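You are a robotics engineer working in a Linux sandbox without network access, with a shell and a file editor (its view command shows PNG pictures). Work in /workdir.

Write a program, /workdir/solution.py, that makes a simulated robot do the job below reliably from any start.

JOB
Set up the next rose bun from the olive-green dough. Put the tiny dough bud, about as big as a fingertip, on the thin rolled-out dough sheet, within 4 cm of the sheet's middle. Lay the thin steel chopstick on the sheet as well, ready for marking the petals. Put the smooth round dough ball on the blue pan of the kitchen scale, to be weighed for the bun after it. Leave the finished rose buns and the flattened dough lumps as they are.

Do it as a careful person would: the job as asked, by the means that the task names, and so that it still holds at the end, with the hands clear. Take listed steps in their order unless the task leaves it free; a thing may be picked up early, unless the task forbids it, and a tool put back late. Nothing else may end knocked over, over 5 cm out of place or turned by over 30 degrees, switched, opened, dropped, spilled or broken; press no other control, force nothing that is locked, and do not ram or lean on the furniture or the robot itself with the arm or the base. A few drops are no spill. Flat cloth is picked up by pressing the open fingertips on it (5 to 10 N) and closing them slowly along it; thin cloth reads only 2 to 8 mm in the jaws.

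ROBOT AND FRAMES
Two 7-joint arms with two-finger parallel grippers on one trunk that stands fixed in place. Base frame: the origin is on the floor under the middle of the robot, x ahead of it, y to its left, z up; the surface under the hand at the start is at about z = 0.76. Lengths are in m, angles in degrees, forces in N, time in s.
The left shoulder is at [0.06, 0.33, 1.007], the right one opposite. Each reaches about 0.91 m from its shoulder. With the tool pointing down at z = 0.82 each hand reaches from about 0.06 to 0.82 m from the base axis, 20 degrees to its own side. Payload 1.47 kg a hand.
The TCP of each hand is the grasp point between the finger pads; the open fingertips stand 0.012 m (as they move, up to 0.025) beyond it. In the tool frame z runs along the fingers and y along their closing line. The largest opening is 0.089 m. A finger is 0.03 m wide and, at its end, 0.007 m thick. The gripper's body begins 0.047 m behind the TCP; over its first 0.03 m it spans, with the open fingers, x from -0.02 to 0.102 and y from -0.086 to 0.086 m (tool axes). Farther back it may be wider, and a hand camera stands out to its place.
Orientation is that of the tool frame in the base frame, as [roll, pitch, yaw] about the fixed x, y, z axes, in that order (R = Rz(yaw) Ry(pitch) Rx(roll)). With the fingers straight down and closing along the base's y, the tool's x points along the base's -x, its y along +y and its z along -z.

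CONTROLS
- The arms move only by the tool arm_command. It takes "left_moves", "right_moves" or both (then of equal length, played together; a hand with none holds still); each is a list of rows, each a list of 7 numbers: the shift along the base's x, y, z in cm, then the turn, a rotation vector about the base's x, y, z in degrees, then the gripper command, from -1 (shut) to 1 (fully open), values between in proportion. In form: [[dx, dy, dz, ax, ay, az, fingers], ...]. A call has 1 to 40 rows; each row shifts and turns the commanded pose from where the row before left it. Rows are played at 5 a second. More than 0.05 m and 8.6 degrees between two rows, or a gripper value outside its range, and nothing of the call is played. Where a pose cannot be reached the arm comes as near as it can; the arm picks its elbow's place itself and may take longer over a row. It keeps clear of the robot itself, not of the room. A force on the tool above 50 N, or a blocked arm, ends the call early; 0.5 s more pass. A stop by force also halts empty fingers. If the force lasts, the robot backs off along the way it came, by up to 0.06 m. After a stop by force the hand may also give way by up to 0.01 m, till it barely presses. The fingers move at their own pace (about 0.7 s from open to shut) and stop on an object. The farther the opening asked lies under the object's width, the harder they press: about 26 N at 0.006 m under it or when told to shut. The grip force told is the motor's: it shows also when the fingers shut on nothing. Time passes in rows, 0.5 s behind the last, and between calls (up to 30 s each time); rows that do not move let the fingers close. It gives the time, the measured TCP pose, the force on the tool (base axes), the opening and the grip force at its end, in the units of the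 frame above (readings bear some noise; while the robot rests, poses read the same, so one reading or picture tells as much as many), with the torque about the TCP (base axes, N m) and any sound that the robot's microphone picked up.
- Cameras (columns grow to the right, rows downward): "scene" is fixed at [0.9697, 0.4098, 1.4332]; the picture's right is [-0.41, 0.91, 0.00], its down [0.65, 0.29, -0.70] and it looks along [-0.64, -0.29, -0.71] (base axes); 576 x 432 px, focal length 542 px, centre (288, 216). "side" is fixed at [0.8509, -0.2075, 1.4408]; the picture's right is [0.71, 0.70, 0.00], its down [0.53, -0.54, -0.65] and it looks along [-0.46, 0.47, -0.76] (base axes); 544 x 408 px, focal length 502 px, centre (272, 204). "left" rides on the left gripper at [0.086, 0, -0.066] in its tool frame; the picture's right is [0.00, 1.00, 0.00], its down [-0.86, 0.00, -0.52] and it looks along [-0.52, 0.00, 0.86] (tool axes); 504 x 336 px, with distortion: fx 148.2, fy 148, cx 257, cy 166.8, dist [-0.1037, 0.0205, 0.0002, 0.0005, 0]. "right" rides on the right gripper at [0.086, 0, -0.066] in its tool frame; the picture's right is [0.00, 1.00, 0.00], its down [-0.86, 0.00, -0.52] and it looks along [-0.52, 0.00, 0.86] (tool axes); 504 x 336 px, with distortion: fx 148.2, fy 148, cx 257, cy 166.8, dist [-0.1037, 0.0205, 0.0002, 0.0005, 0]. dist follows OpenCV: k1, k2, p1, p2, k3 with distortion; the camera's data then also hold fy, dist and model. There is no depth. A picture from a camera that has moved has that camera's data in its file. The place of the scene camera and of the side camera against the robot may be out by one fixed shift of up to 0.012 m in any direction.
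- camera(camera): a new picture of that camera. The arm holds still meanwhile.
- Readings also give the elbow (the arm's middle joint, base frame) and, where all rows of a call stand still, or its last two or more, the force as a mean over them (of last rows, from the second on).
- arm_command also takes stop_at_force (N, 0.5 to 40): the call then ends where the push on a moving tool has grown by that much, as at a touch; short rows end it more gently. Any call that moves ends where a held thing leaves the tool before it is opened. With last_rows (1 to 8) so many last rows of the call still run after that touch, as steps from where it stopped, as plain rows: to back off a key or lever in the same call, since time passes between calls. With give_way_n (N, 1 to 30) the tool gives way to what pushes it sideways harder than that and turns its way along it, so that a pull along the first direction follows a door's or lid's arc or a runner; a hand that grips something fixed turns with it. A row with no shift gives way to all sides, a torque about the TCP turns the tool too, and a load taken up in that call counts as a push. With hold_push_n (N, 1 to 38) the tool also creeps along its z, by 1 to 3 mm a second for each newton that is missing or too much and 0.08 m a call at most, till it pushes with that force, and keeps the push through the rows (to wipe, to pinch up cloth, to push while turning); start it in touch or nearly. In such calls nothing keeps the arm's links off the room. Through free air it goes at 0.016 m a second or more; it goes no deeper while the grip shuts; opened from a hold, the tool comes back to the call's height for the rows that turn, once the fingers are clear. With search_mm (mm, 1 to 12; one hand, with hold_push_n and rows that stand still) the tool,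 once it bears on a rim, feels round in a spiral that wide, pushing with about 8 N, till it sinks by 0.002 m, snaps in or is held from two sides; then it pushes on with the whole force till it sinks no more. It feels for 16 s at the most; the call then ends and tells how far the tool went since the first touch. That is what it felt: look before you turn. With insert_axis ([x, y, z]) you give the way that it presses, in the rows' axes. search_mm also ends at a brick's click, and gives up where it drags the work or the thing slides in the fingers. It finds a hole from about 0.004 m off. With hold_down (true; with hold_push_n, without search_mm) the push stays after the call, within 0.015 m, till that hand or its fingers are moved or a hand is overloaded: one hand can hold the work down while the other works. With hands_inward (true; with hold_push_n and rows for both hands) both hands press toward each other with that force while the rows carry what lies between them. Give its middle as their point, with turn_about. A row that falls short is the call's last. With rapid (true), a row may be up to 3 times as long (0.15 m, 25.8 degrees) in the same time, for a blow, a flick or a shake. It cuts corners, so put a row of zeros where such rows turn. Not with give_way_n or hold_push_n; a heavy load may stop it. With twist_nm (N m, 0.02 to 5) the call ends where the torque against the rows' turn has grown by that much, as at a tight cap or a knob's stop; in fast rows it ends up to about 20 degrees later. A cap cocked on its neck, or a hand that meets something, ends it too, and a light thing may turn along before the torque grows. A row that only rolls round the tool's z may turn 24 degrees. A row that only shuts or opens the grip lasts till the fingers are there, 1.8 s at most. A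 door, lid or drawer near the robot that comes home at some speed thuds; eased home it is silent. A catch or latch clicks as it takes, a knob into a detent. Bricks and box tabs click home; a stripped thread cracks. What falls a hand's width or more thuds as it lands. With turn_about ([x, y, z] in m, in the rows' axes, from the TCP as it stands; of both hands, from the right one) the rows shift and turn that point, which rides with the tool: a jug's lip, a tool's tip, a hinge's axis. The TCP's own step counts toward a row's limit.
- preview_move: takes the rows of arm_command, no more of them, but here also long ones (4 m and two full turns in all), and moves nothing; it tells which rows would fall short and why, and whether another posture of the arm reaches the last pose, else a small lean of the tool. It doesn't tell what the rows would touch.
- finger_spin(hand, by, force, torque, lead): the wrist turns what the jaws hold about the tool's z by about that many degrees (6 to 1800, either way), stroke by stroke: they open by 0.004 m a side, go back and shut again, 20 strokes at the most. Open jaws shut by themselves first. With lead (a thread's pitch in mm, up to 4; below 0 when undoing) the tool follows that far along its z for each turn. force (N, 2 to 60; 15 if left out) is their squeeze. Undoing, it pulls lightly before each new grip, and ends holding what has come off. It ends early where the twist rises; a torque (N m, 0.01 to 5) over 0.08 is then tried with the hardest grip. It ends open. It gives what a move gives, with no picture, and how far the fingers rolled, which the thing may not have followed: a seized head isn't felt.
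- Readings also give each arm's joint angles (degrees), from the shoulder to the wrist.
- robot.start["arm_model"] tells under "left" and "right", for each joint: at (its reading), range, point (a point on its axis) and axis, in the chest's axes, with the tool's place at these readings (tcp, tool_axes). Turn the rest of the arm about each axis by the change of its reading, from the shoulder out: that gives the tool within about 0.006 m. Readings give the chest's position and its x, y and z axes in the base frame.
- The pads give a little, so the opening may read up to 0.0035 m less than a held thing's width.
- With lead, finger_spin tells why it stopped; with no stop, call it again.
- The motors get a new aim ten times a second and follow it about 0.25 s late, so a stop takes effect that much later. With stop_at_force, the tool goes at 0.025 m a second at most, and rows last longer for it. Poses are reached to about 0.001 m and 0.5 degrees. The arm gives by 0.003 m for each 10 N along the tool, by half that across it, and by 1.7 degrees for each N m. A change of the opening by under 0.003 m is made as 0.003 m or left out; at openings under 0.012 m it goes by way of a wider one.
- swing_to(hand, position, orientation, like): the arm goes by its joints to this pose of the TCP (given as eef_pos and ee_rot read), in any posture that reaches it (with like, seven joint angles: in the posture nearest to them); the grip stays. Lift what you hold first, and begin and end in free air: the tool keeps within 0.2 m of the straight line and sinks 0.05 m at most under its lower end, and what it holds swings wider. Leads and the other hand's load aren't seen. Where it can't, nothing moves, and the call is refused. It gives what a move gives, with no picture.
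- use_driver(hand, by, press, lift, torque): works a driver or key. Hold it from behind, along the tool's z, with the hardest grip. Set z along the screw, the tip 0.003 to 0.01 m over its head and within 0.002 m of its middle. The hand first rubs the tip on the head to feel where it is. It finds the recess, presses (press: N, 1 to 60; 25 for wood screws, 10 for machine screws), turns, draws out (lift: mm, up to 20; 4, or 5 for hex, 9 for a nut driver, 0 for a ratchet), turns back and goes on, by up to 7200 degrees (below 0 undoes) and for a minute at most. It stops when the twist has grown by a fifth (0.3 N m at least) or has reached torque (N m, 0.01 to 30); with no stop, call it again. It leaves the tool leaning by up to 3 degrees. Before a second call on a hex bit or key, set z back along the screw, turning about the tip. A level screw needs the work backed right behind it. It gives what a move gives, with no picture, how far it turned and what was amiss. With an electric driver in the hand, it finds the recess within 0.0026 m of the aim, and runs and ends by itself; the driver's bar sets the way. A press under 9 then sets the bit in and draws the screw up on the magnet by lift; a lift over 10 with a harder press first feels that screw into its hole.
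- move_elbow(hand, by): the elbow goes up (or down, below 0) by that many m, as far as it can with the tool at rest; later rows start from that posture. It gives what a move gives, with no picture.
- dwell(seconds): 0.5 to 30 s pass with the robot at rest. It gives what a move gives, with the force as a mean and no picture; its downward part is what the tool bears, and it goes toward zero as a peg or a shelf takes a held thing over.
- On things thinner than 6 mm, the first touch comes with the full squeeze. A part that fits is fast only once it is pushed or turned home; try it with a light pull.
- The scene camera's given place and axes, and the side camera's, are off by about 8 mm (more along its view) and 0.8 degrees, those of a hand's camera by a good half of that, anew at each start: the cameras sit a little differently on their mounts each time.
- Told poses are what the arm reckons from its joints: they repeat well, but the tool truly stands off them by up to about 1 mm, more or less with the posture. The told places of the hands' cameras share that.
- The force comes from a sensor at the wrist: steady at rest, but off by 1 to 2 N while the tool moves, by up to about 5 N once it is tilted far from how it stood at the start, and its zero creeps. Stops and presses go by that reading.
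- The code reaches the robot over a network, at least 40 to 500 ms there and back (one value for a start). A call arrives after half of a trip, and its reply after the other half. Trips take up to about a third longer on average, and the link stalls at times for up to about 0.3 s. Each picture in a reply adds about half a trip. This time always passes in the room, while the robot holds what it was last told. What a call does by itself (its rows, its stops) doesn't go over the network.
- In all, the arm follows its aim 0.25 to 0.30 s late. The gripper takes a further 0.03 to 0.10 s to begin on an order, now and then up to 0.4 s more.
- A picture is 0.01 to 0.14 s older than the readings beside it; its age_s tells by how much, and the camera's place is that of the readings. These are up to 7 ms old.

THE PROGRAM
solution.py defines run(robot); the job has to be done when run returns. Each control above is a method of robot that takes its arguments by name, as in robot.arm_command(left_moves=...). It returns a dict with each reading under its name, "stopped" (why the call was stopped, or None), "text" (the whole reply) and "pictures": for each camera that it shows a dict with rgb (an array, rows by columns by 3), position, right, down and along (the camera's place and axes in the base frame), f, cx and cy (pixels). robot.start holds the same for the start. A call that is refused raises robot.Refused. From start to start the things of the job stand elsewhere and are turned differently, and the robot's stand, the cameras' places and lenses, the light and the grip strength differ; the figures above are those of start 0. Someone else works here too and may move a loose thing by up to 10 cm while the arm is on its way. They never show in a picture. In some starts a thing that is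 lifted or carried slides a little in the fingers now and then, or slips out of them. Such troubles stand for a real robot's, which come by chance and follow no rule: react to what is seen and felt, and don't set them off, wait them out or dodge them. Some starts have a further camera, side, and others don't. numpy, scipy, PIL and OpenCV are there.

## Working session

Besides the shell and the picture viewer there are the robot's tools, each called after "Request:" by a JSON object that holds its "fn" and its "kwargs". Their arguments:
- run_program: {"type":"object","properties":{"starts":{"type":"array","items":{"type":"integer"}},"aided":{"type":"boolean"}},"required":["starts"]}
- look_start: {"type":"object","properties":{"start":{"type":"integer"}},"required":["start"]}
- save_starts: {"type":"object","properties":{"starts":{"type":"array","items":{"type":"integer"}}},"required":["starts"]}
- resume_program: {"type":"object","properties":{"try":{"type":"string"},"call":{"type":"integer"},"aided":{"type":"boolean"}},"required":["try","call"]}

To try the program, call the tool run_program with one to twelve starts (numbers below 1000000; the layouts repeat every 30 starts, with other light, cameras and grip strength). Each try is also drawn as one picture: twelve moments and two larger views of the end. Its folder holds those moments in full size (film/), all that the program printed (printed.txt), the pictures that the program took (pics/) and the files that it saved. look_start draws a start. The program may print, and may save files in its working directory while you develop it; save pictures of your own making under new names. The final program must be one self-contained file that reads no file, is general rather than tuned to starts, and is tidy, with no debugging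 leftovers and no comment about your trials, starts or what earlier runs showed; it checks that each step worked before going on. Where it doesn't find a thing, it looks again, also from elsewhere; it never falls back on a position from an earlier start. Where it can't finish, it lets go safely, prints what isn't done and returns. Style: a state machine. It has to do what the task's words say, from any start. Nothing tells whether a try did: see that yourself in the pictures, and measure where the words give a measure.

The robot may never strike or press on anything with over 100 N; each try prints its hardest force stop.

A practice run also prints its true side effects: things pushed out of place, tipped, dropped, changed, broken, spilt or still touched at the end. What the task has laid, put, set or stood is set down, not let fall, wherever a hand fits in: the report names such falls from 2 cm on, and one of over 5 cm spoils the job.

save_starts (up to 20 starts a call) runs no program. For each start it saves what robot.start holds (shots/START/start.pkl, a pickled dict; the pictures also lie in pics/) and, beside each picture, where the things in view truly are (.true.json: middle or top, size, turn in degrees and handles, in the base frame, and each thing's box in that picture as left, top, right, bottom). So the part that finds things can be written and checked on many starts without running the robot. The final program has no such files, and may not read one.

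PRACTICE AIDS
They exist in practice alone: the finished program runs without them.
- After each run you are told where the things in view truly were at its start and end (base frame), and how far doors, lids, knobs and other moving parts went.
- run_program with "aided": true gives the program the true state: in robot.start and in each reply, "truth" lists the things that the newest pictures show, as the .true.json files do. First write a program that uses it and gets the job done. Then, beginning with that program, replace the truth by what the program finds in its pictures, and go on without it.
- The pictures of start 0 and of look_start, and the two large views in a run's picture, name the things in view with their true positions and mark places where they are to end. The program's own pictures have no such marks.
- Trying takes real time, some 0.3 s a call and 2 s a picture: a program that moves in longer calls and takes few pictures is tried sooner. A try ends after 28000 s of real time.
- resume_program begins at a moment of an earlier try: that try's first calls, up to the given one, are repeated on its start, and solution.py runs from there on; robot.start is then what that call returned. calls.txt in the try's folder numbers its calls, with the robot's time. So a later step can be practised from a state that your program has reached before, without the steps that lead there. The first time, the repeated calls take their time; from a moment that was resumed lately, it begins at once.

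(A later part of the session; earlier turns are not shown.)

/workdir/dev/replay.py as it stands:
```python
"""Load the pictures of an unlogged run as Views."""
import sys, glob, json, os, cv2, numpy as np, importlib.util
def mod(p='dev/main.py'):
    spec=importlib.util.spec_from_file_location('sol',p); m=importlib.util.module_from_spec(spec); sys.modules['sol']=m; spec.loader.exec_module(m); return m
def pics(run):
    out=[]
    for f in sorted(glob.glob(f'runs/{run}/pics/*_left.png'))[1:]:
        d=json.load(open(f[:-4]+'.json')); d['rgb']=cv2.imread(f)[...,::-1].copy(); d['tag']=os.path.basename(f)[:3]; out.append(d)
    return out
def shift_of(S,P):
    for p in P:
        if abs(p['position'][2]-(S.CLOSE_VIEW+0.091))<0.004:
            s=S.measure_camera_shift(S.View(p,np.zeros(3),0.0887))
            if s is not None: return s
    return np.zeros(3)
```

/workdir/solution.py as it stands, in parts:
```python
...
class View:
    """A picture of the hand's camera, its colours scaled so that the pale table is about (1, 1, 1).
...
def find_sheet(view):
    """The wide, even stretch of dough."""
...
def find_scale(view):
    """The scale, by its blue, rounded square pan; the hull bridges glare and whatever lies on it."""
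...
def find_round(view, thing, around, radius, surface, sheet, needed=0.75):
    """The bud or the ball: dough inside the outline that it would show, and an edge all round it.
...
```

Request:
{"fn": "run_program", "kwargs": {"starts": [157,128,129,130,131,132,133,134,135,137,142,187]}}

```text
start 157: the program ran to its end; ended at 151 s after 82 calls; force stops 0; side effects: none; picture: runs/016_start157/film.png
truly, at the start (base frame, m): dough bud middle [0.39, 0.08, 0.765]; dough sheet middle [0.481, 0.178, 0.761], its own corners [[0.432, 0.229, 0.761], [0.444, 0.119, 0.761], [0.549, 0.152, 0.761], [0.517, 0.241, 0.761]], 100% lying open; steel chopstick middle [0.571, 0.211, 0.763], turned -88.0 degrees; dough ball middle [0.59, 0.1, 0.774]; scale's pan top [0.497, -0.033, 0.795], turned -89.0 degrees; fresh rose bun middle [0.465, 0.352, 0.77]; paper liner middle [0.461, 0.356, 0.76], its own corners [[0.432, 0.385, 0.76], [0.432, 0.327, 0.76], [0.49, 0.328, 0.76], [0.491, 0.386, 0.76]], 100% lying open; fresh rose bun middle [0.445, 0.424, 0.771]; fresh rose bun middle [0.54, 0.348, 0.771]; paper liner middle [0.448, 0.422, 0.76], its own corners [[0.418, 0.452, 0.76], [0.419, 0.394, 0.76], [0.477, 0.393, 0.76], [0.476, 0.451, 0.76]], 100% lying open; fresh rose bun middle [0.526, 0.422, 0.771]; paper liner middle [0.543, 0.347, 0.76], its own corners [[0.513, 0.376, 0.76], [0.515, 0.318, 0.76], [0.572, 0.318, 0.761], [0.571, 0.375, 0.76]], 100% lying open; paper liner middle [0.525, 0.418, 0.76], its own corners [[0.497, 0.447, 0.76], [0.495, 0.388, 0.76], [0.554, 0.389, 0.76], [0.554, 0.447, 0.76]], 100% lying open; fresh rose bun middle [0.601, 0.349, 0.772]; paper liner middle [0.601, 0.346, 0.76], its own corners [[0.572, 0.375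, 0.76], [0.572, 0.317, 0.76], [0.63, 0.317, 0.76], [0.63, 0.375, 0.76]], 100% lying open; scale's TARE key middle [0.407, -0.061, 0.781], slid to -0.0 (shut 0.0, open 0.002)
truly, at the end (base frame, m): dough bud middle [0.473, 0.168, 0.769]; dough sheet middle [0.481, 0.178, 0.761], its own corners [[0.432, 0.229, 0.761], [0.444, 0.119, 0.761], [0.549, 0.152, 0.761], [0.517, 0.241, 0.761]], 100% lying open; steel chopstick middle [0.488, 0.186, 0.765], turned -58.0 degrees; dough ball middle [0.496, -0.035, 0.809]; scale's pan top [0.497, -0.033, 0.795], turned -89.0 degrees; kitchen scale middle [0.47, -0.037, 0.777], turned -90.0 degrees; scale's TARE key middle [0.407, -0.061, 0.781], slid to -0.0 (shut 0.0, open 0.002); scale's ON key middle [0.409, -0.086, 0.781], slid to -0.0 (shut 0.0, open 0.002); fresh rose bun middle [0.623, 0.187, 0.772]; paper liner middle [0.623, 0.19, 0.76], its own corners [[0.593, 0.22, 0.76], [0.594, 0.161, 0.76], [0.652, 0.161, 0.76], [0.652, 0.219, 0.76]], 100% lying open; fresh rose bun middle [0.635, 0.273, 0.773]; fresh rose bun middle [0.465, 0.352, 0.77]; paper liner middle [0.631, 0.271, 0.76], its own corners [[0.601, 0.301, 0.76], [0.602, 0.242, 0.76], [0.66, 0.242, 0.76], [0.659, 0.3, 0.76]], 100% lying open; fresh rose bun middle [0.54, 0.348, 0.771]; paper liner middle [0.461, 0.356, 0.76], its own corners [[0.432, 0.385, 0.76], [0.432, 0.327, 0.76], [0.49, 0.328, 0.76], [0.491, 0.386, 0.76]], 100% lying open; dough crumb middle [0.627, -0.114, 0.762], turned -90.0 degrees
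truly, parts that move: scale's TARE key slides from 0 (shut) to 2 (open) mm: -0 at the start, -0 to -0 on the way, -0 at the end; scale's ON key slides from 0 (shut) to 2 (open) mm: -0 at the start, -0 to -0 on the way, -0 at the end

start 128: the program ran to its end; ended at 163 s after 84 calls; force stops 0; side effects: none; picture: runs/016_start128/film.png
truly, at the start (base frame, m): dough bud middle [0.34, 0.08, 0.765]; dough sheet middle [0.431, 0.178, 0.761], its own corners [[0.382, 0.229, 0.761], [0.394, 0.119, 0.761], [0.499, 0.152, 0.761], [0.467, 0.241, 0.761]], 100% lying open; steel chopstick middle [0.587, 0.055, 0.763], turned 98.0 degrees; dough ball middle [0.54, 0.1, 0.774]; scale's pan top [0.447, -0.033, 0.795], turned -89.0 degrees; fresh rose bun middle [0.49, 0.348, 0.771]; fresh rose bun middle [0.551, 0.349, 0.772]; fresh rose bun middle [0.415, 0.352, 0.77]; paper liner middle [0.493, 0.347, 0.76], its own corners [[0.463, 0.376, 0.76], [0.465, 0.318, 0.76], [0.522, 0.318, 0.761], [0.521, 0.375, 0.76]], 100% lying open; fresh rose bun middle [0.476, 0.422, 0.771]; paper liner middle [0.551, 0.346, 0.76], its own corners [[0.522, 0.375, 0.76], [0.522, 0.317, 0.76], [0.58, 0.317, 0.76], [0.58, 0.375, 0.76]], 100% lying open; paper liner middle [0.411, 0.356, 0.76], its own corners [[0.382, 0.385, 0.76], [0.382, 0.327, 0.76], [0.44, 0.328, 0.76], [0.441, 0.386, 0.76]], 100% lying open; paper liner middle [0.475, 0.418, 0.76], its own corners [[0.447, 0.447, 0.76], [0.445, 0.388, 0.76], [0.504, 0.389, 0.76], [0.504, 0.447, 0.76]], 100% lying open; fresh rose bun middle [0.558, 0.424, 0.771]; fresh rose bun middle [0.395, 0.424, 0.771]; fresh rose bun middle [0.585, 0.273, 0.773]
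truly, at the end (base frame, m): dough bud middle [0.422, 0.194, 0.769]; dough sheet middle [0.431, 0.178, 0.761], its own corners [[0.382, 0.229, 0.761], [0.394, 0.119, 0.761], [0.499, 0.152, 0.761], [0.467, 0.241, 0.761]], 100% lying open; steel chopstick middle [0.439, 0.161, 0.765], turned 81.0 degrees; dough ball middle [0.444, -0.035, 0.809]; scale's pan top [0.447, -0.033, 0.795], turned -89.0 degrees; kitchen scale middle [0.42, -0.037, 0.777], turned -90.0 degrees; scale's TARE key middle [0.357, -0.061, 0.781], slid to -0.0 (shut 0.0, open 0.002); scale's ON key middle [0.359, -0.086, 0.781], slid to -0.0 (shut 0.0, open 0.002); fresh rose bun middle [0.573, 0.187, 0.772]; paper liner middle [0.573, 0.19, 0.76], its own corners [[0.543, 0.22, 0.76], [0.544, 0.161, 0.76], [0.602, 0.161, 0.76], [0.602, 0.219, 0.76]], 100% lying open; fresh rose bun middle [0.585, 0.273, 0.773]; fresh rose bun middle [0.415, 0.352, 0.77]; paper liner middle [0.581, 0.271, 0.76], its own corners [[0.551, 0.301, 0.76], [0.552, 0.242, 0.76], [0.61, 0.242, 0.76], [0.609, 0.3, 0.76]], 100% lying open; fresh rose bun middle [0.49, 0.348, 0.771]; paper liner middle [0.411, 0.356, 0.76], its own corners [[0.382, 0.385, 0.76], [0.382, 0.327, 0.76], [0.44, 0.328, 0.76], [0.441, 0.386, 0.76]], 100% lying open; dough crumb middle [0.577, -0.114, 0.762], turned -90.0 degrees
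truly, parts that move: scale's TARE key slides from 0 (shut) to 2 (open) mm: -0 at the start, -0 to -0 on the way, -0 at the end; scale's ON key slides from 0 (shut) to 2 (open) mm: -0 at the start, -0 to -0 on the way, -0 at the end

start 129: the program ran to its end; ended at 146 s after 80 calls; force stops 0; side effects: none; picture: runs/016_start129/film.png
truly, at the start (base frame, m): dough bud middle [0.39, 0.08, 0.765]; dough sheet middle [0.481, 0.178, 0.761], its own corners [[0.432, 0.229, 0.761], [0.444, 0.119, 0.761], [0.549, 0.152, 0.761], [0.517, 0.241, 0.761]], 100% lying open; steel chopstick middle [0.619, 0.028, 0.763], turned -92.0 degrees; dough ball middle [0.59, 0.1, 0.774]; scale's pan top [0.497, -0.033, 0.795], turned -89.0 degrees; scale's ON key middle [0.409, -0.086, 0.781], slid to -0.0 (shut 0.0, open 0.002); scale's TARE key middle [0.407, -0.061, 0.781], slid to -0.0 (shut 0.0, open 0.002); kitchen scale middle [0.47, -0.037, 0.777], turned -90.0 degrees; fresh rose bun middle [0.465, 0.352, 0.77]; paper liner middle [0.461, 0.356, 0.76], its own corners [[0.432, 0.385, 0.76], [0.432, 0.327, 0.76], [0.49, 0.328, 0.76], [0.491, 0.386, 0.76]], 100% lying open; fresh rose bun middle [0.445, 0.424, 0.771]; fresh rose bun middle [0.54, 0.348, 0.771]; paper liner middle [0.448, 0.422, 0.76], its own corners [[0.418, 0.452, 0.76], [0.419, 0.394, 0.76], [0.477, 0.393, 0.76], [0.476, 0.451, 0.76]], 100% lying open; paper liner middle [0.543, 0.347, 0.76], its own corners [[0.513, 0.376, 0.76], [0.515, 0.318, 0.76], [0.572, 0.318, 0.761], [0.571, 0.375, 0.76]], 100% lying open; fresh rose bun middle [0.526, 0.422, 0.771]; paper liner middle [0.525, 0.418, 0.76], its own corners [[0.497, 0.447, 0.76], [0.495, 0.388, 0.76], [0.554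, 0.389, 0.76], [0.554, 0.447, 0.76]], 100% lying open
truly, at the end (base frame, m): dough bud middle [0.472, 0.193, 0.769]; dough sheet middle [0.481, 0.178, 0.761], its own corners [[0.432, 0.229, 0.761], [0.444, 0.119, 0.761], [0.549, 0.152, 0.761], [0.517, 0.241, 0.761]], 100% lying open; steel chopstick middle [0.494, 0.162, 0.765], turned -92.0 degrees; dough ball middle [0.497, -0.032, 0.809]; scale's pan top [0.497, -0.033, 0.795], turned -89.0 degrees; kitchen scale middle [0.47, -0.037, 0.777], turned -90.0 degrees; scale's TARE key middle [0.407, -0.061, 0.781], slid to -0.0 (shut 0.0, open 0.002); scale's ON key middle [0.409, -0.086, 0.781], slid to -0.0 (shut 0.0, open 0.002); fresh rose bun middle [0.623, 0.187, 0.772]; paper liner middle [0.623, 0.19, 0.76], its own corners [[0.593, 0.22, 0.76], [0.594, 0.161, 0.76], [0.652, 0.161, 0.76], [0.652, 0.219, 0.76]], 100% lying open; fresh rose bun middle [0.635, 0.273, 0.773]; fresh rose bun middle [0.465, 0.352, 0.77]; paper liner middle [0.631, 0.271, 0.76], its own corners [[0.601, 0.301, 0.76], [0.602, 0.242, 0.76], [0.66, 0.242, 0.76], [0.659, 0.3, 0.76]], 100% lying open; fresh rose bun middle [0.54, 0.348, 0.771]; paper liner middle [0.461, 0.356, 0.76], its own corners [[0.432, 0.385, 0.76], [0.432, 0.327, 0.76], [0.49, 0.328, 0.76], [0.491, 0.386, 0.76]], 100% lying open; dough piece middle [0.729, 0.117, 0.768]
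truly, parts that move: scale's ON key slides from 0 (shut) to 2 (open) mm: -0 at the start, -0 to -0 on the way, -0 at the end; scale's TARE key slides from 0 (shut) to 2 (open) mm: -0 at the start, -0 to -0 on the way, -0 at the end

start 130: the program ran to its end; ended at 163 s after 84 calls; force stops 0; side effects: none; picture: runs/016_start130/film.png
truly, at the start (base frame, m): dough bud middle [0.44, 0.13, 0.765]; dough sheet middle [0.531, 0.228, 0.761], its own corners [[0.482, 0.279, 0.761], [0.494, 0.169, 0.761], [0.599, 0.202, 0.761], [0.567, 0.291, 0.761]], 100% lying open; steel chopstick middle [0.693, 0.112, 0.763], turned -95.0 degrees; dough ball middle [0.64, 0.15, 0.774]; scale's pan top [0.547, 0.017, 0.795], turned -89.0 degrees; scale's ON key middle [0.459, -0.036, 0.781], slid to -0.0 (shut 0.0, open 0.002); scale's TARE key middle [0.457, -0.011, 0.781], slid to -0.0 (shut 0.0, open 0.002); kitchen scale middle [0.52, 0.013, 0.777], turned -90.0 degrees; fresh rose bun middle [0.515, 0.402, 0.77]; paper liner middle [0.511, 0.406, 0.76], its own corners [[0.482, 0.435, 0.76], [0.482, 0.377, 0.76], [0.54, 0.378, 0.76], [0.541, 0.436, 0.76]], 100% lying open; fresh rose bun middle [0.495, 0.474, 0.771]; fresh rose bun middle [0.59, 0.398, 0.771]; paper liner middle [0.498, 0.472, 0.76], its own corners [[0.468, 0.502, 0.76], [0.469, 0.444, 0.76], [0.527, 0.443, 0.76], [0.526, 0.501, 0.76]], 100% lying open; fresh rose bun middle [0.576, 0.472, 0.771]; paper liner middle [0.593, 0.397, 0.76], its own corners [[0.563, 0.426, 0.76], [0.565, 0.368, 0.76], [0.622, 0.368, 0.761], [0.622, 0.425, 0.76]], 100% lying open; paper liner middle [0.575, 0.468, 0.76], its own corners [[0.547, 0.497, 0.76], [0.545, 0.438, 0.76], [0.604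, 0.439, 0.76], [0.604, 0.497, 0.76]], 100% lying open
truly, at the end (base frame, m): dough bud middle [0.529, 0.23, 0.768]; dough sheet middle [0.531, 0.228, 0.761], its own corners [[0.482, 0.279, 0.761], [0.494, 0.169, 0.761], [0.599, 0.202, 0.761], [0.567, 0.291, 0.761]], 100% lying open; steel chopstick middle [0.508, 0.252, 0.765], turned -95.0 degrees; dough ball middle [0.546, 0.017, 0.809]; scale's pan top [0.547, 0.017, 0.795], turned -89.0 degrees; kitchen scale middle [0.52, 0.013, 0.777], turned -90.0 degrees; scale's TARE key middle [0.457, -0.011, 0.781], slid to -0.0 (shut 0.0, open 0.002); scale's ON key middle [0.459, -0.036, 0.781], slid to -0.0 (shut 0.0, open 0.002); fresh rose bun middle [0.673, 0.237, 0.772]; paper liner middle [0.673, 0.24, 0.76], its own corners [[0.643, 0.27, 0.76], [0.644, 0.211, 0.76], [0.702, 0.211, 0.76], [0.702, 0.269, 0.76]], 100% lying open; fresh rose bun middle [0.685, 0.323, 0.773]; fresh rose bun middle [0.515, 0.402, 0.77]; paper liner middle [0.681, 0.321, 0.76], its own corners [[0.651, 0.351, 0.76], [0.652, 0.292, 0.76], [0.71, 0.292, 0.76], [0.709, 0.35, 0.76]], 100% lying open; fresh rose bun middle [0.59, 0.398, 0.771]; paper liner middle [0.511, 0.406, 0.76], its own corners [[0.482, 0.435, 0.76], [0.482, 0.377, 0.76], [0.54, 0.378, 0.76], [0.541, 0.436, 0.76]], 100% lying open; dough piece middle [0.779, 0.167, 0.768]
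truly, parts that move: scale's ON key slides from 0 (shut) to 2 (open) mm: -0 at the start, -0 to -0 on the way, -0 at the end; scale's TARE key slides from 0 (shut) to 2 (open) mm: -0 at the start, -0 to -0 on the way, -0 at the end

start 131: the program ran to its end; ended at 144 s after 84 calls; force stops 0; side effects: none; picture: runs/016_start131/film.png
truly, at the start (base frame, m): dough bud middle [0.39, 0.08, 0.765]; dough sheet middle [0.481, 0.178, 0.761], its own corners [[0.432, 0.229, 0.761], [0.444, 0.119, 0.761], [0.549, 0.152, 0.761], [0.517, 0.241, 0.761]], 100% lying open; steel chopstick middle [0.651, 0.059, 0.763], turned 94.0 degrees; dough ball middle [0.59, 0.1, 0.774]; scale's pan top [0.497, -0.033, 0.795], turned -89.0 degrees; fresh rose bun middle [0.445, 0.424, 0.771]; fresh rose bun middle [0.526, 0.422, 0.771]; fresh rose bun middle [0.465, 0.352, 0.77]; paper liner middle [0.448, 0.422, 0.76], its own corners [[0.418, 0.452, 0.76], [0.419, 0.394, 0.76], [0.477, 0.393, 0.76], [0.476, 0.451, 0.76]], 100% lying open; paper liner middle [0.525, 0.418, 0.76], its own corners [[0.497, 0.447, 0.76], [0.495, 0.388, 0.76], [0.554, 0.389, 0.76], [0.554, 0.447, 0.76]], 100% lying open; fresh rose bun middle [0.54, 0.348, 0.771]; paper liner middle [0.461, 0.356, 0.76], its own corners [[0.432, 0.385, 0.76], [0.432, 0.327, 0.76], [0.49, 0.328, 0.76], [0.491, 0.386, 0.76]], 100% lying open; paper liner middle [0.543, 0.347, 0.76], its own corners [[0.513, 0.376, 0.76], [0.515, 0.318, 0.76], [0.572, 0.318, 0.761], [0.571, 0.375, 0.76]], 100% lying open; fresh rose bun middle [0.608, 0.424, 0.771]; fresh rose bun middle [0.601, 0.349, 0.772]; paper liner middle [0.606, 0.416, 0.76], its own corners [[0.577, 0.445, 0.76], [0.577, 0.387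, 0.76], [0.635, 0.387, 0.76], [0.635, 0.444, 0.76]], 100% lying open
truly, at the end (base frame, m): dough bud middle [0.475, 0.169, 0.768]; dough sheet middle [0.481, 0.178, 0.761], its own corners [[0.432, 0.229, 0.761], [0.444, 0.119, 0.761], [0.549, 0.152, 0.761], [0.517, 0.241, 0.761]], 100% lying open; steel chopstick middle [0.48, 0.199, 0.765], turned 125.0 degrees; dough ball middle [0.497, -0.033, 0.809]; scale's pan top [0.497, -0.033, 0.795], turned -89.0 degrees; kitchen scale middle [0.47, -0.037, 0.777], turned -90.0 degrees; scale's TARE key middle [0.407, -0.061, 0.781], slid to -0.0 (shut 0.0, open 0.002); scale's ON key middle [0.409, -0.086, 0.781], slid to -0.0 (shut 0.0, open 0.002); fresh rose bun middle [0.623, 0.187, 0.772]; paper liner middle [0.623, 0.19, 0.76], its own corners [[0.593, 0.22, 0.76], [0.594, 0.161, 0.76], [0.652, 0.161, 0.76], [0.652, 0.219, 0.76]], 100% lying open; fresh rose bun middle [0.635, 0.273, 0.773]; fresh rose bun middle [0.465, 0.352, 0.77]; paper liner middle [0.631, 0.271, 0.76], its own corners [[0.601, 0.301, 0.76], [0.602, 0.242, 0.76], [0.66, 0.242, 0.76], [0.659, 0.3, 0.76]], 100% lying open; fresh rose bun middle [0.54, 0.348, 0.771]; paper liner middle [0.461, 0.356, 0.76], its own corners [[0.432, 0.385, 0.76], [0.432, 0.327, 0.76], [0.49, 0.328, 0.76], [0.491, 0.386, 0.76]], 100% lying open; dough piece middle [0.729, 0.117, 0.768]
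truly, parts that move: scale's TARE key slides from 0 (shut) to 2 (open) mm: -0 at the start, -0 to -0 on the way, -0 at the end; scale's ON key slides from 0 (shut) to 2 (open) mm: -0 at the start, -0 to -0 on the way, -0 at the end

start 132: the program ran to its end; ended at 151 s after 84 calls; force stops 0; side effects: none; picture: runs/016_start132/film.png
truly, at the start (base frame, m): dough bud middle [0.44, 0.08, 0.765]; dough sheet middle [0.531, 0.178, 0.761], its own corners [[0.482, 0.229, 0.761], [0.494, 0.119, 0.761], [0.599, 0.152, 0.761], [0.567, 0.241, 0.761]], 100% lying open; steel chopstick middle [0.7, 0.017, 0.763], turned -97.0 degrees; dough ball middle [0.64, 0.1, 0.774]; scale's pan top [0.547, -0.033, 0.795], turned -89.0 degrees; scale's TARE key middle [0.457, -0.061, 0.781], slid to -0.0 (shut 0.0, open 0.002); scale's ON key middle [0.459, -0.086, 0.781], slid to -0.0 (shut 0.0, open 0.002); kitchen scale middle [0.52, -0.037, 0.777], turned -90.0 degrees; fresh rose bun middle [0.515, 0.352, 0.77]; paper liner middle [0.511, 0.356, 0.76], its own corners [[0.482, 0.385, 0.76], [0.482, 0.327, 0.76], [0.54, 0.328, 0.76], [0.541, 0.386, 0.76]], 100% lying open; fresh rose bun middle [0.495, 0.424, 0.771]; paper liner middle [0.498, 0.422, 0.76], its own corners [[0.468, 0.452, 0.76], [0.469, 0.394, 0.76], [0.527, 0.393, 0.76], [0.526, 0.451, 0.76]], 100% lying open; fresh rose bun middle [0.59, 0.348, 0.771]; fresh rose bun middle [0.576, 0.422, 0.771]; paper liner middle [0.593, 0.347, 0.76], its own corners [[0.563, 0.376, 0.76], [0.565, 0.318, 0.76], [0.622, 0.318, 0.761], [0.621, 0.375, 0.76]], 100% lying open; paper liner middle [0.575, 0.418, 0.76], its own corners [[0.547, 0.447, 0.76], [0.545, 0.388, 0.76], [0.604,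 0.389, 0.76], [0.604, 0.447, 0.76]], 100% lying open
truly, at the end (base frame, m): dough bud middle [0.521, 0.164, 0.769]; dough sheet middle [0.531, 0.178, 0.761], its own corners [[0.482, 0.229, 0.761], [0.494, 0.119, 0.761], [0.599, 0.152, 0.761], [0.567, 0.241, 0.761]], 100% lying open; steel chopstick middle [0.529, 0.189, 0.765], turned -172.0 degrees; dough ball middle [0.547, -0.034, 0.809]; scale's pan top [0.547, -0.033, 0.795], turned -89.0 degrees; kitchen scale middle [0.52, -0.037, 0.777], turned -90.0 degrees; scale's TARE key middle [0.457, -0.061, 0.781], slid to -0.0 (shut 0.0, open 0.002); scale's ON key middle [0.459, -0.086, 0.781], slid to -0.0 (shut 0.0, open 0.002); fresh rose bun middle [0.673, 0.187, 0.772]; paper liner middle [0.673, 0.19, 0.76], its own corners [[0.643, 0.22, 0.76], [0.644, 0.161, 0.76], [0.702, 0.161, 0.76], [0.702, 0.219, 0.76]], 100% lying open; fresh rose bun middle [0.685, 0.273, 0.773]; fresh rose bun middle [0.515, 0.352, 0.77]; paper liner middle [0.681, 0.271, 0.76], its own corners [[0.651, 0.301, 0.76], [0.652, 0.242, 0.76], [0.71, 0.242, 0.76], [0.709, 0.3, 0.76]], 100% lying open; fresh rose bun middle [0.59, 0.348, 0.771]; paper liner middle [0.511, 0.356, 0.76], its own corners [[0.482, 0.385, 0.76], [0.482, 0.327, 0.76], [0.54, 0.328, 0.76], [0.541, 0.386, 0.76]], 100% lying open; dough piece middle [0.779, 0.117, 0.768]
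truly, parts that move: scale's TARE key slides from 0 (shut) to 2 (open) mm: -0 at the start, -0 to -0 on the way, -0 at the end; scale's ON key slides from 0 (shut) to 2 (open) mm: -0 at the start, -0 to -0 on the way, -0 at the end

start 133: the program ran to its end; ended at 179 s after 82 calls; force stops 0; side effects: none; picture: runs/016_start133/film.png
truly, at the start (base frame, m): dough bud middle [0.34, 0.08, 0.765]; dough sheet middle [0.431, 0.178, 0.761], its own corners [[0.382, 0.229, 0.761], [0.394, 0.119, 0.761], [0.499, 0.152, 0.761], [0.467, 0.241, 0.761]], 100% lying open; steel chopstick middle [0.585, 0.013, 0.763], turned 94.0 degrees; dough ball middle [0.54, 0.1, 0.774]; scale's pan top [0.447, -0.033, 0.795], turned -89.0 degrees; kitchen scale middle [0.42, -0.037, 0.777], turned -90.0 degrees; scale's ON key middle [0.359, -0.086, 0.781], slid to -0.0 (shut 0.0, open 0.002); scale's TARE key middle [0.357, -0.061, 0.781], slid to -0.0 (shut 0.0, open 0.002); fresh rose bun middle [0.415, 0.352, 0.77]; fresh rose bun middle [0.49, 0.348, 0.771]; paper liner middle [0.411, 0.356, 0.76], its own corners [[0.382, 0.385, 0.76], [0.382, 0.327, 0.76], [0.44, 0.328, 0.76], [0.441, 0.386, 0.76]], 100% lying open; fresh rose bun middle [0.395, 0.424, 0.771]; dough crumb middle [0.577, -0.114, 0.762], turned -90.0 degrees; fresh rose bun middle [0.476, 0.422, 0.771]; paper liner middle [0.493, 0.347, 0.76], its own corners [[0.463, 0.376, 0.76], [0.465, 0.318, 0.76], [0.522, 0.318, 0.761], [0.521, 0.375, 0.76]], 100% lying open; paper liner middle [0.398, 0.422, 0.76], its own corners [[0.368, 0.452, 0.76], [0.369, 0.394, 0.76], [0.427, 0.393, 0.76], [0.426, 0.451, 0.76]], 100% lying open
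truly, at the end (base frame, m): dough bud middle [0.423, 0.197, 0.769]; dough sheet middle [0.431, 0.178, 0.761], its own corners [[0.382, 0.229, 0.761], [0.394, 0.119, 0.761], [0.499, 0.152, 0.761], [0.467, 0.241, 0.761]], 100% lying open; steel chopstick middle [0.448, 0.17, 0.765], turned 93.0 degrees; dough ball middle [0.447, -0.032, 0.809]; scale's pan top [0.447, -0.033, 0.795], turned -89.0 degrees; kitchen scale middle [0.42, -0.037, 0.777], turned -90.0 degrees; scale's TARE key middle [0.357, -0.061, 0.781], slid to -0.0 (shut 0.0, open 0.002); scale's ON key middle [0.359, -0.086, 0.781], slid to -0.0 (shut 0.0, open 0.002); fresh rose bun middle [0.573, 0.187, 0.772]; paper liner middle [0.573, 0.19, 0.76], its own corners [[0.543, 0.22, 0.76], [0.544, 0.161, 0.76], [0.602, 0.161, 0.76], [0.602, 0.219, 0.76]], 100% lying open; fresh rose bun middle [0.585, 0.273, 0.773]; fresh rose bun middle [0.415, 0.352, 0.77]; paper liner middle [0.581, 0.271, 0.76], its own corners [[0.551, 0.301, 0.76], [0.552, 0.242, 0.76], [0.61, 0.242, 0.76], [0.609, 0.3, 0.76]], 100% lying open; fresh rose bun middle [0.49, 0.348, 0.771]; paper liner middle [0.411, 0.356, 0.76], its own corners [[0.382, 0.385, 0.76], [0.382, 0.327, 0.76], [0.44, 0.328, 0.76], [0.441, 0.386, 0.76]], 100% lying open; dough piece middle [0.679, 0.117, 0.768]
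truly, parts that move: scale's ON key slides from 0 (shut) to 2 (open) mm: -0 at the start, -0 to -0 on the way, -0 at the end; scale's TARE key slides from 0 (shut) to 2 (open) mm: -0 at the start, -0 to -0 on the way, -0 at the end

start 134: the program ran to its end; ended at 147 s after 80 calls; force stops 0; side effects: none; picture: runs/016_start134/film.png
truly, at the start (base frame, m): dough bud middle [0.39, 0.08, 0.765]; dough sheet middle [0.481, 0.179, 0.761], its own corners [[0.432, 0.229, 0.761], [0.444, 0.119, 0.761], [0.549, 0.152, 0.761], [0.517, 0.241, 0.761]], 100% lying open; steel chopstick middle [0.631, 0.024, 0.763], turned 88.0 degrees; dough ball middle [0.59, 0.1, 0.774]; scale's pan top [0.497, -0.032, 0.795], turned -88.0 degrees; fresh rose bun middle [0.445, 0.424, 0.771]; fresh rose bun middle [0.526, 0.422, 0.771]; fresh rose bun middle [0.464, 0.352, 0.77]; paper liner middle [0.448, 0.423, 0.76], its own corners [[0.418, 0.452, 0.76], [0.419, 0.394, 0.76], [0.477, 0.393, 0.76], [0.476, 0.451, 0.76]], 100% lying open; fresh rose bun middle [0.54, 0.348, 0.771]; paper liner middle [0.525, 0.418, 0.76], its own corners [[0.497, 0.447, 0.76], [0.495, 0.388, 0.76], [0.554, 0.39, 0.76], [0.554, 0.447, 0.76]], 100% lying open; paper liner middle [0.461, 0.356, 0.76], its own corners [[0.432, 0.385, 0.76], [0.431, 0.327, 0.76], [0.49, 0.328, 0.76], [0.49, 0.386, 0.76]], 100% lying open; scale's TARE key middle [0.407, -0.061, 0.781], slid to -0.0 (shut 0.0, open 0.002); scale's ON key middle [0.409, -0.086, 0.781], slid to -0.0 (shut 0.0, open 0.002); paper liner middle [0.543, 0.347, 0.76], its own corners [[0.513, 0.376, 0.76], [0.515, 0.318, 0.76], [0.572, 0.318, 0.761], [0.571, 0.375, 0.76]], 100% lying open; fresh rose bun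 middle [0.608, 0.424, 0.771]
truly, at the end (base frame, m): dough bud middle [0.473, 0.192, 0.769]; dough sheet middle [0.481, 0.179, 0.761], its own corners [[0.432, 0.229, 0.761], [0.444, 0.119, 0.761], [0.549, 0.152, 0.761], [0.517, 0.241, 0.761]], 100% lying open; steel chopstick middle [0.491, 0.162, 0.765], turned 28.0 degrees; dough ball middle [0.495, -0.035, 0.809]; scale's pan top [0.497, -0.032, 0.795], turned -89.0 degrees; kitchen scale middle [0.47, -0.037, 0.777], turned -90.0 degrees; scale's TARE key middle [0.407, -0.061, 0.781], slid to -0.0 (shut 0.0, open 0.002); scale's ON key middle [0.409, -0.086, 0.781], slid to -0.0 (shut 0.0, open 0.002); fresh rose bun middle [0.623, 0.187, 0.772]; paper liner middle [0.623, 0.19, 0.76], its own corners [[0.593, 0.22, 0.76], [0.594, 0.161, 0.76], [0.652, 0.161, 0.76], [0.652, 0.219, 0.76]], 100% lying open; fresh rose bun middle [0.635, 0.273, 0.773]; fresh rose bun middle [0.464, 0.352, 0.77]; paper liner middle [0.631, 0.272, 0.76], its own corners [[0.601, 0.301, 0.76], [0.602, 0.242, 0.76], [0.66, 0.242, 0.76], [0.659, 0.3, 0.76]], 100% lying open; fresh rose bun middle [0.54, 0.348, 0.771]; paper liner middle [0.461, 0.356, 0.76], its own corners [[0.432, 0.385, 0.76], [0.431, 0.327, 0.76], [0.49, 0.328, 0.76], [0.49, 0.386, 0.76]], 100% lying open; dough piece middle [0.729, 0.117, 0.768]
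truly, parts that move: scale's TARE key slides from 0 (shut) to 2 (open) mm: -0 at the start, -0 to -0 on the way, -0 at the end; scale's ON key slides from 0 (shut) to 2 (open) mm: -0 at the start, -0 to -0 on the way, -0 at the end

start 135: the program ran to its end; ended at 162 s after 84 calls; force stops 0; side effects: none; picture: runs/016_start135/film.png
truly, at the start (base frame, m): dough bud middle [0.34, 0.08, 0.765]; dough sheet middle [0.431, 0.178, 0.761], its own corners [[0.382, 0.229, 0.761], [0.394, 0.119, 0.761], [0.499, 0.152, 0.761], [0.467, 0.241, 0.761]], 100% lying open; steel chopstick middle [0.604, -0.012, 0.763], turned -92.0 degrees; dough ball middle [0.54, 0.1, 0.774]; scale's pan top [0.447, -0.033, 0.795], turned -89.0 degrees; kitchen scale middle [0.42, -0.037, 0.777], turned -90.0 degrees; scale's TARE key middle [0.357, -0.061, 0.781], slid to -0.0 (shut 0.0, open 0.002); scale's ON key middle [0.359, -0.086, 0.781], slid to -0.0 (shut 0.0, open 0.002); fresh rose bun middle [0.49, 0.348, 0.771]; fresh rose bun middle [0.476, 0.422, 0.771]; fresh rose bun middle [0.551, 0.349, 0.772]; fresh rose bun middle [0.415, 0.352, 0.77]; fresh rose bun middle [0.558, 0.424, 0.771]; paper liner middle [0.475, 0.418, 0.76], its own corners [[0.447, 0.447, 0.76], [0.445, 0.388, 0.76], [0.504, 0.389, 0.76], [0.504, 0.447, 0.76]], 100% lying open; fresh rose bun middle [0.395, 0.424, 0.771]; paper liner middle [0.493, 0.347, 0.76], its own corners [[0.463, 0.376, 0.76], [0.465, 0.318, 0.76], [0.522, 0.318, 0.761], [0.521, 0.375, 0.76]], 100% lying open
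truly, at the end (base frame, m): dough bud middle [0.421, 0.166, 0.769]; dough sheet middle [0.431, 0.178, 0.761], its own corners [[0.382, 0.229, 0.761], [0.394, 0.119, 0.761], [0.499, 0.152, 0.761], [0.467, 0.241, 0.761]], 100% lying open; steel chopstick middle [0.427, 0.193, 0.765], turned -136.0 degrees; dough ball middle [0.444, -0.034, 0.809]; scale's pan top [0.447, -0.033, 0.795], turned -89.0 degrees; kitchen scale middle [0.42, -0.037, 0.777], turned -90.0 degrees; scale's TARE key middle [0.357, -0.061, 0.781], slid to -0.0 (shut 0.0, open 0.002); scale's ON key middle [0.359, -0.086, 0.781], slid to -0.0 (shut 0.0, open 0.002); fresh rose bun middle [0.573, 0.187, 0.772]; paper liner middle [0.573, 0.19, 0.76], its own corners [[0.543, 0.22, 0.76], [0.544, 0.161, 0.76], [0.602, 0.161, 0.76], [0.602, 0.219, 0.76]], 100% lying open; fresh rose bun middle [0.585, 0.273, 0.773]; fresh rose bun middle [0.415, 0.352, 0.77]; paper liner middle [0.581, 0.271, 0.76], its own corners [[0.551, 0.301, 0.76], [0.552, 0.242, 0.76], [0.61, 0.242, 0.76], [0.609, 0.3, 0.76]], 100% lying open; fresh rose bun middle [0.49, 0.348, 0.771]; paper liner middle [0.411, 0.356, 0.76], its own corners [[0.382, 0.385, 0.76], [0.382, 0.327, 0.76], [0.44, 0.328, 0.76], [0.441, 0.386, 0.76]], 100% lying open; dough piece middle [0.679, 0.117, 0.768]
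truly, parts that move: scale's TARE key slides from 0 (shut) to 2 (open) mm: -0 at the start, -0 to -0 on the way, -0 at the end; scale's ON key slides from 0 (shut) to 2 (open) mm: -0 at the start, -0 to -0 on the way, -0 at the end

start 137: the program ran to its end; ended at 160 s after 84 calls; force stops 0; side effects: none; picture: runs/016_start137/film.png
truly, at the start (base frame, m): dough bud middle [0.34, 0.08, 0.765]; dough sheet middle [0.431, 0.179, 0.761], its own corners [[0.382, 0.229, 0.761], [0.394, 0.119, 0.761], [0.499, 0.152, 0.761], [0.467, 0.241, 0.761]], 100% lying open; steel chopstick middle [0.586, 0.06, 0.763], turned 100.0 degrees; dough ball middle [0.54, 0.1, 0.774]; scale's pan top [0.447, -0.032, 0.795], turned -88.0 degrees; kitchen scale middle [0.42, -0.037, 0.777], turned -90.0 degrees; scale's TARE key middle [0.357, -0.061, 0.781], slid to -0.0 (shut 0.0, open 0.002); scale's ON key middle [0.359, -0.086, 0.781], slid to -0.0 (shut 0.0, open 0.002); fresh rose bun middle [0.49, 0.348, 0.771]; fresh rose bun middle [0.414, 0.352, 0.77]; fresh rose bun middle [0.476, 0.422, 0.771]; paper liner middle [0.493, 0.347, 0.76], its own corners [[0.463, 0.376, 0.76], [0.465, 0.318, 0.76], [0.522, 0.318, 0.761], [0.521, 0.375, 0.76]], 100% lying open; fresh rose bun middle [0.551, 0.349, 0.772]; paper liner middle [0.411, 0.356, 0.76], its own corners [[0.382, 0.385, 0.76], [0.381, 0.327, 0.76], [0.44, 0.328, 0.76], [0.44, 0.386, 0.76]], 100% lying open; fresh rose bun middle [0.395, 0.424, 0.771]; paper liner middle [0.475, 0.418, 0.76], its own corners [[0.447, 0.447, 0.76], [0.445, 0.388, 0.76], [0.504, 0.39, 0.76], [0.504, 0.447, 0.76]], 100% lying open
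truly, at the end (base frame, m): dough bud middle [0.422, 0.193, 0.768]; dough sheet middle [0.431, 0.179, 0.761], its own corners [[0.382, 0.229, 0.761], [0.394, 0.119, 0.761], [0.499, 0.152, 0.761], [0.467, 0.241, 0.761]], 100% lying open; steel chopstick middle [0.445, 0.165, 0.765], turned 41.0 degrees; dough ball middle [0.446, -0.034, 0.809]; scale's pan top [0.447, -0.033, 0.795], turned -89.0 degrees; kitchen scale middle [0.42, -0.037, 0.777], turned -90.0 degrees; scale's TARE key middle [0.357, -0.061, 0.781], slid to -0.0 (shut 0.0, open 0.002); scale's ON key middle [0.359, -0.086, 0.781], slid to -0.0 (shut 0.0, open 0.002); fresh rose bun middle [0.573, 0.187, 0.772]; paper liner middle [0.573, 0.19, 0.76], its own corners [[0.543, 0.22, 0.76], [0.544, 0.161, 0.76], [0.602, 0.161, 0.76], [0.602, 0.219, 0.76]], 100% lying open; fresh rose bun middle [0.585, 0.273, 0.773]; fresh rose bun middle [0.414, 0.352, 0.77]; paper liner middle [0.581, 0.272, 0.76], its own corners [[0.551, 0.301, 0.76], [0.552, 0.242, 0.76], [0.61, 0.242, 0.76], [0.609, 0.3, 0.76]], 100% lying open; fresh rose bun middle [0.49, 0.348, 0.771]; paper liner middle [0.411, 0.356, 0.76], its own corners [[0.382, 0.385, 0.76], [0.381, 0.327, 0.76], [0.44, 0.328, 0.76], [0.44, 0.386, 0.76]], 100% lying open; dough piece middle [0.679, 0.117, 0.768]
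truly, parts that move: scale's TARE key slides from 0 (shut) to 2 (open) mm: -0 at the start, -0 to -0 on the way, -0 at the end; scale's ON key slides from 0 (shut) to 2 (open) mm: -0 at the start, -0 to -0 on the way, -0 at the end

start 142: the program ran to its end; ended at 168 s after 101 calls; force stops 0; side effects: none; picture: runs/016_start142/film.png
truly, at the start (base frame, m): dough bud middle [0.39, 0.08, 0.765]; dough sheet middle [0.481, 0.179, 0.761], its own corners [[0.432, 0.229, 0.761], [0.444, 0.119, 0.761], [0.549, 0.152, 0.761], [0.517, 0.241, 0.761]], 100% lying open; steel chopstick middle [0.631, -0.004, 0.763], turned 99.0 degrees; dough ball middle [0.59, 0.1, 0.774]; scale's pan top [0.497, -0.032, 0.795], turned -88.0 degrees; scale's TARE key middle [0.407, -0.061, 0.781], slid to -0.0 (shut 0.0, open 0.002); kitchen scale middle [0.47, -0.037, 0.777], turned -90.0 degrees; scale's ON key middle [0.409, -0.086, 0.781], slid to -0.0 (shut 0.0, open 0.002); fresh rose bun middle [0.526, 0.422, 0.771]; dough crumb middle [0.627, -0.114, 0.762], turned -90.0 degrees; fresh rose bun middle [0.445, 0.424, 0.771]; fresh rose bun middle [0.54, 0.348, 0.771]; fresh rose bun middle [0.464, 0.352, 0.77]; paper liner middle [0.525, 0.418, 0.76], its own corners [[0.497, 0.447, 0.76], [0.495, 0.388, 0.76], [0.554, 0.39, 0.76], [0.554, 0.447, 0.76]], 100% lying open; paper liner middle [0.448, 0.423, 0.76], its own corners [[0.418, 0.452, 0.76], [0.419, 0.394, 0.76], [0.477, 0.393, 0.76], [0.476, 0.451, 0.76]], 100% lying open; paper liner middle [0.461, 0.356, 0.76], its own corners [[0.432, 0.385, 0.76], [0.431, 0.327, 0.76], [0.49, 0.328, 0.76], [0.49, 0.386, 0.76]], 100% lying open
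truly, at the end (base frame, m): dough bud middle [0.471, 0.173, 0.768]; dough sheet middle [0.481, 0.178, 0.761], its own corners [[0.432, 0.229, 0.761], [0.444, 0.118, 0.761], [0.549, 0.152, 0.761], [0.517, 0.241, 0.761]], 100% lying open; steel chopstick middle [0.49, 0.2, 0.765], turned 99.0 degrees; dough ball middle [0.494, -0.033, 0.809]; scale's pan top [0.497, -0.033, 0.795], turned -89.0 degrees; dough piece middle [0.729, 0.117, 0.768]; fresh rose bun middle [0.623, 0.187, 0.772]; dough piece middle [0.737, 0.042, 0.769]; dough piece middle [0.721, 0.18, 0.766]; paper liner middle [0.623, 0.19, 0.76], its own corners [[0.593, 0.22, 0.76], [0.594, 0.161, 0.76], [0.652, 0.161, 0.76], [0.652, 0.219, 0.76]], 100% lying open; dough piece middle [0.701, 0.236, 0.766]; wide dough scraper middle [0.762, 0.022, 0.761], turned -90.0 degrees; dough piece middle [0.805, 0.107, 0.771]; dough piece middle [0.798, 0.036, 0.77]; fresh rose bun middle [0.635, 0.273, 0.773]; dough piece middle [0.8, 0.188, 0.768]
truly, parts that move: scale's TARE key slides from 0 (shut) to 2 (open) mm: -0 at the start, -0 to -0 on the way, -0 at the end; scale's ON key slides from 0 (shut) to 2 (open) mm: -0 at the start, -0 to -0 on the way, -0 at the end

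start 187: the program ran to its end; ended at 171 s after 81 calls; force stops 0; side effects: none; picture: runs/016_start187/film.png
truly, at the start (base frame, m): dough bud middle [0.39, 0.08, 0.765]; dough sheet middle [0.481, 0.178, 0.761], its own corners [[0.432, 0.229, 0.761], [0.444, 0.119, 0.761], [0.549, 0.152, 0.761], [0.517, 0.241, 0.761]], 100% lying open; steel chopstick middle [0.571, 0.211, 0.763], turned -88.0 degrees; dough ball middle [0.59, 0.1, 0.774]; scale's pan top [0.497, -0.033, 0.795], turned -89.0 degrees; kitchen scale middle [0.47, -0.037, 0.777], turned -90.0 degrees; scale's ON key middle [0.409, -0.086, 0.781], slid to -0.0 (shut 0.0, open 0.002); scale's TARE key middle [0.407, -0.061, 0.781], slid to -0.0 (shut 0.0, open 0.002); fresh rose bun middle [0.465, 0.352, 0.77]; fresh rose bun middle [0.445, 0.424, 0.771]; paper liner middle [0.461, 0.356, 0.76], its own corners [[0.432, 0.385, 0.76], [0.432, 0.327, 0.76], [0.49, 0.328, 0.76], [0.491, 0.386, 0.76]], 100% lying open; paper liner middle [0.448, 0.422, 0.76], its own corners [[0.418, 0.452, 0.76], [0.419, 0.394, 0.76], [0.477, 0.393, 0.76], [0.476, 0.451, 0.76]], 100% lying open; fresh rose bun middle [0.54, 0.348, 0.771]; fresh rose bun middle [0.526, 0.422, 0.771]; paper liner middle [0.747, -0.097, 0.764], its own corners [[0.71, -0.06, 0.764], [0.711, -0.134, 0.764], [0.783, -0.133, 0.764], [0.783, -0.061, 0.764]], 100% lying open; jar lid middle [0.752, -0.1, 0.775], turned -90.0 degrees
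truly, at the end (base frame, m): dough bud middle [0.473, 0.196, 0.769]; dough sheet middle [0.481, 0.178, 0.761], its own corners [[0.432, 0.229, 0.761], [0.444, 0.119, 0.761], [0.549, 0.152, 0.761], [0.517, 0.241, 0.761]], 100% lying open; steel chopstick middle [0.484, 0.174, 0.765], turned -146.0 degrees; dough ball middle [0.497, -0.034, 0.809]; scale's pan top [0.497, -0.033, 0.795], turned -89.0 degrees; kitchen scale middle [0.47, -0.037, 0.777], turned -90.0 degrees; scale's TARE key middle [0.407, -0.061, 0.781], slid to -0.0 (shut 0.0, open 0.002); scale's ON key middle [0.409, -0.086, 0.781], slid to -0.0 (shut 0.0, open 0.002); fresh rose bun middle [0.623, 0.187, 0.772]; paper liner middle [0.623, 0.19, 0.76], its own corners [[0.593, 0.22, 0.76], [0.594, 0.161, 0.76], [0.652, 0.161, 0.76], [0.652, 0.219, 0.76]], 100% lying open; fresh rose bun middle [0.635, 0.273, 0.773]; paper liner middle [0.631, 0.271, 0.76], its own corners [[0.601, 0.301, 0.76], [0.602, 0.242, 0.76], [0.66, 0.242, 0.76], [0.659, 0.3, 0.76]], 100% lying open; fresh rose bun middle [0.465, 0.352, 0.77]; fresh rose bun middle [0.54, 0.348, 0.771]; paper liner middle [0.461, 0.356, 0.76], its own corners [[0.432, 0.385, 0.76], [0.432, 0.327, 0.76], [0.49, 0.328, 0.76], [0.491, 0.386, 0.76]], 100% lying open; dough piece middle [0.729, 0.117, 0.768]
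truly, parts that move: scale's ON key slides from 0 (shut) to 2 (open) mm: -0 at the start, -0 to -0 on the way, -0 at the end; scale's TARE key slides from 0 (shut) to 2 (open) mm: -0 at the start, -0 to -0 on the way, -0 at the end
```

```bash
cd /workdir && for d in runs/016_*; do printf "%s: " $d; tr '\n' ' ' < $d/printed.txt; cmp -s $d/solution.py solution.py && echo " [same file]"; done; python - <<'E'
import sys; sys.path.insert(0,'dev')
from replay import *
S=mod(); P=pics('016_start142'); sh=shift_of(S,P)
v=S.View(P[2],sh,0.0887); sheet=S.find_sheet(v); scale=S.find_scale(v)
for p in P[-13:]:
    v=S.View(p,sh,0.028); b=S.find_round(v,S.BUD,sheet.xy,0.05,S.TABLE,sheet); l=S.find_round(v,S.BALL,scale.pan.xy,0.07,S.PAN_TOP,sheet)
    print(p['tag'],np.round(p['position'],3),'bud',b and round(b.score,2),'ball',l and round(l.score,2))
E
```

```text
runs/016_start128:  [same file]
runs/016_start129:  [same file]
runs/016_start130:  [same file]
runs/016_start131:  [same file]
runs/016_start132:  [same file]
runs/016_start133:  [same file]
runs/016_start134:  [same file]
runs/016_start135:  [same file]
runs/016_start137:  [same file]
runs/016_start142:  [same file]
runs/016_start157:  [same file]
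runs/016_start187:  [same file]
079 [0.675 0.1   0.907] bud None ball None
090 [0.674 0.102 0.868] bud None ball None
095 [ 0.579 -0.032  0.896] bud None ball None
102 [0.541 0.094 0.986] bud 0.54 ball 0.91
105 [0.511 0.166 0.942] bud 0.5 ball None
108 [0.541 0.095 0.985] bud 0.6 ball 0.9
110 [0.671 0.034 0.986] bud None ball None
112 [0.672 0.174 0.986] bud 0.67 ball None
115 [ 0.5   -0.026  0.986] bud 0.71 ball 0.91
117 [0.5   0.215 0.986] bud 0.61 ball None
119 [ 0.611 -0.106  0.985] bud None ball 0.82
122 [0.611 0.314 0.987] bud 0.64 ball None
124 [0.741 0.105 0.986] bud None ball None
```

View /workdir/runs/016_start142/film.png

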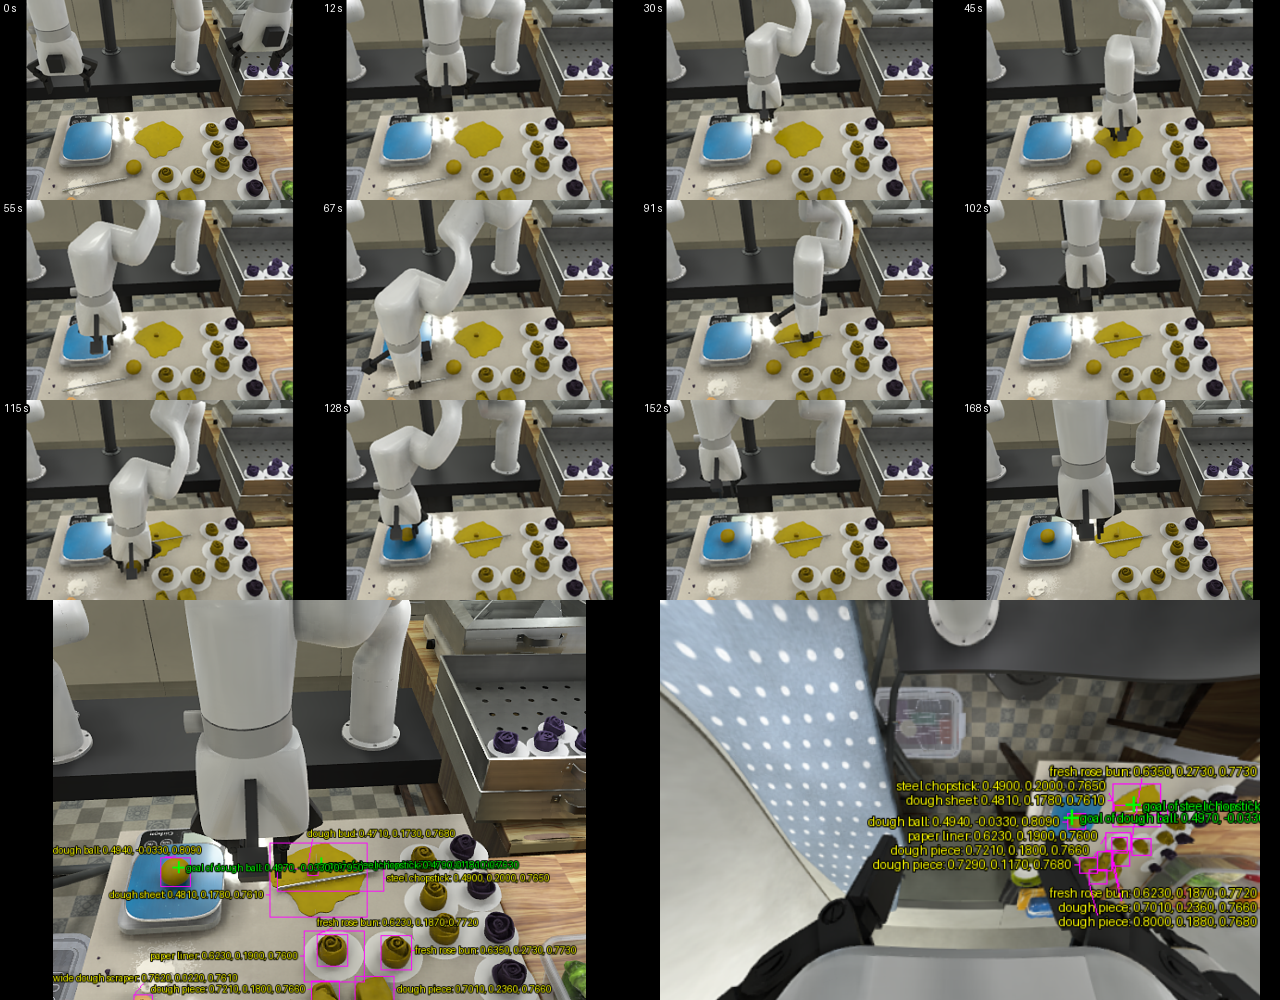

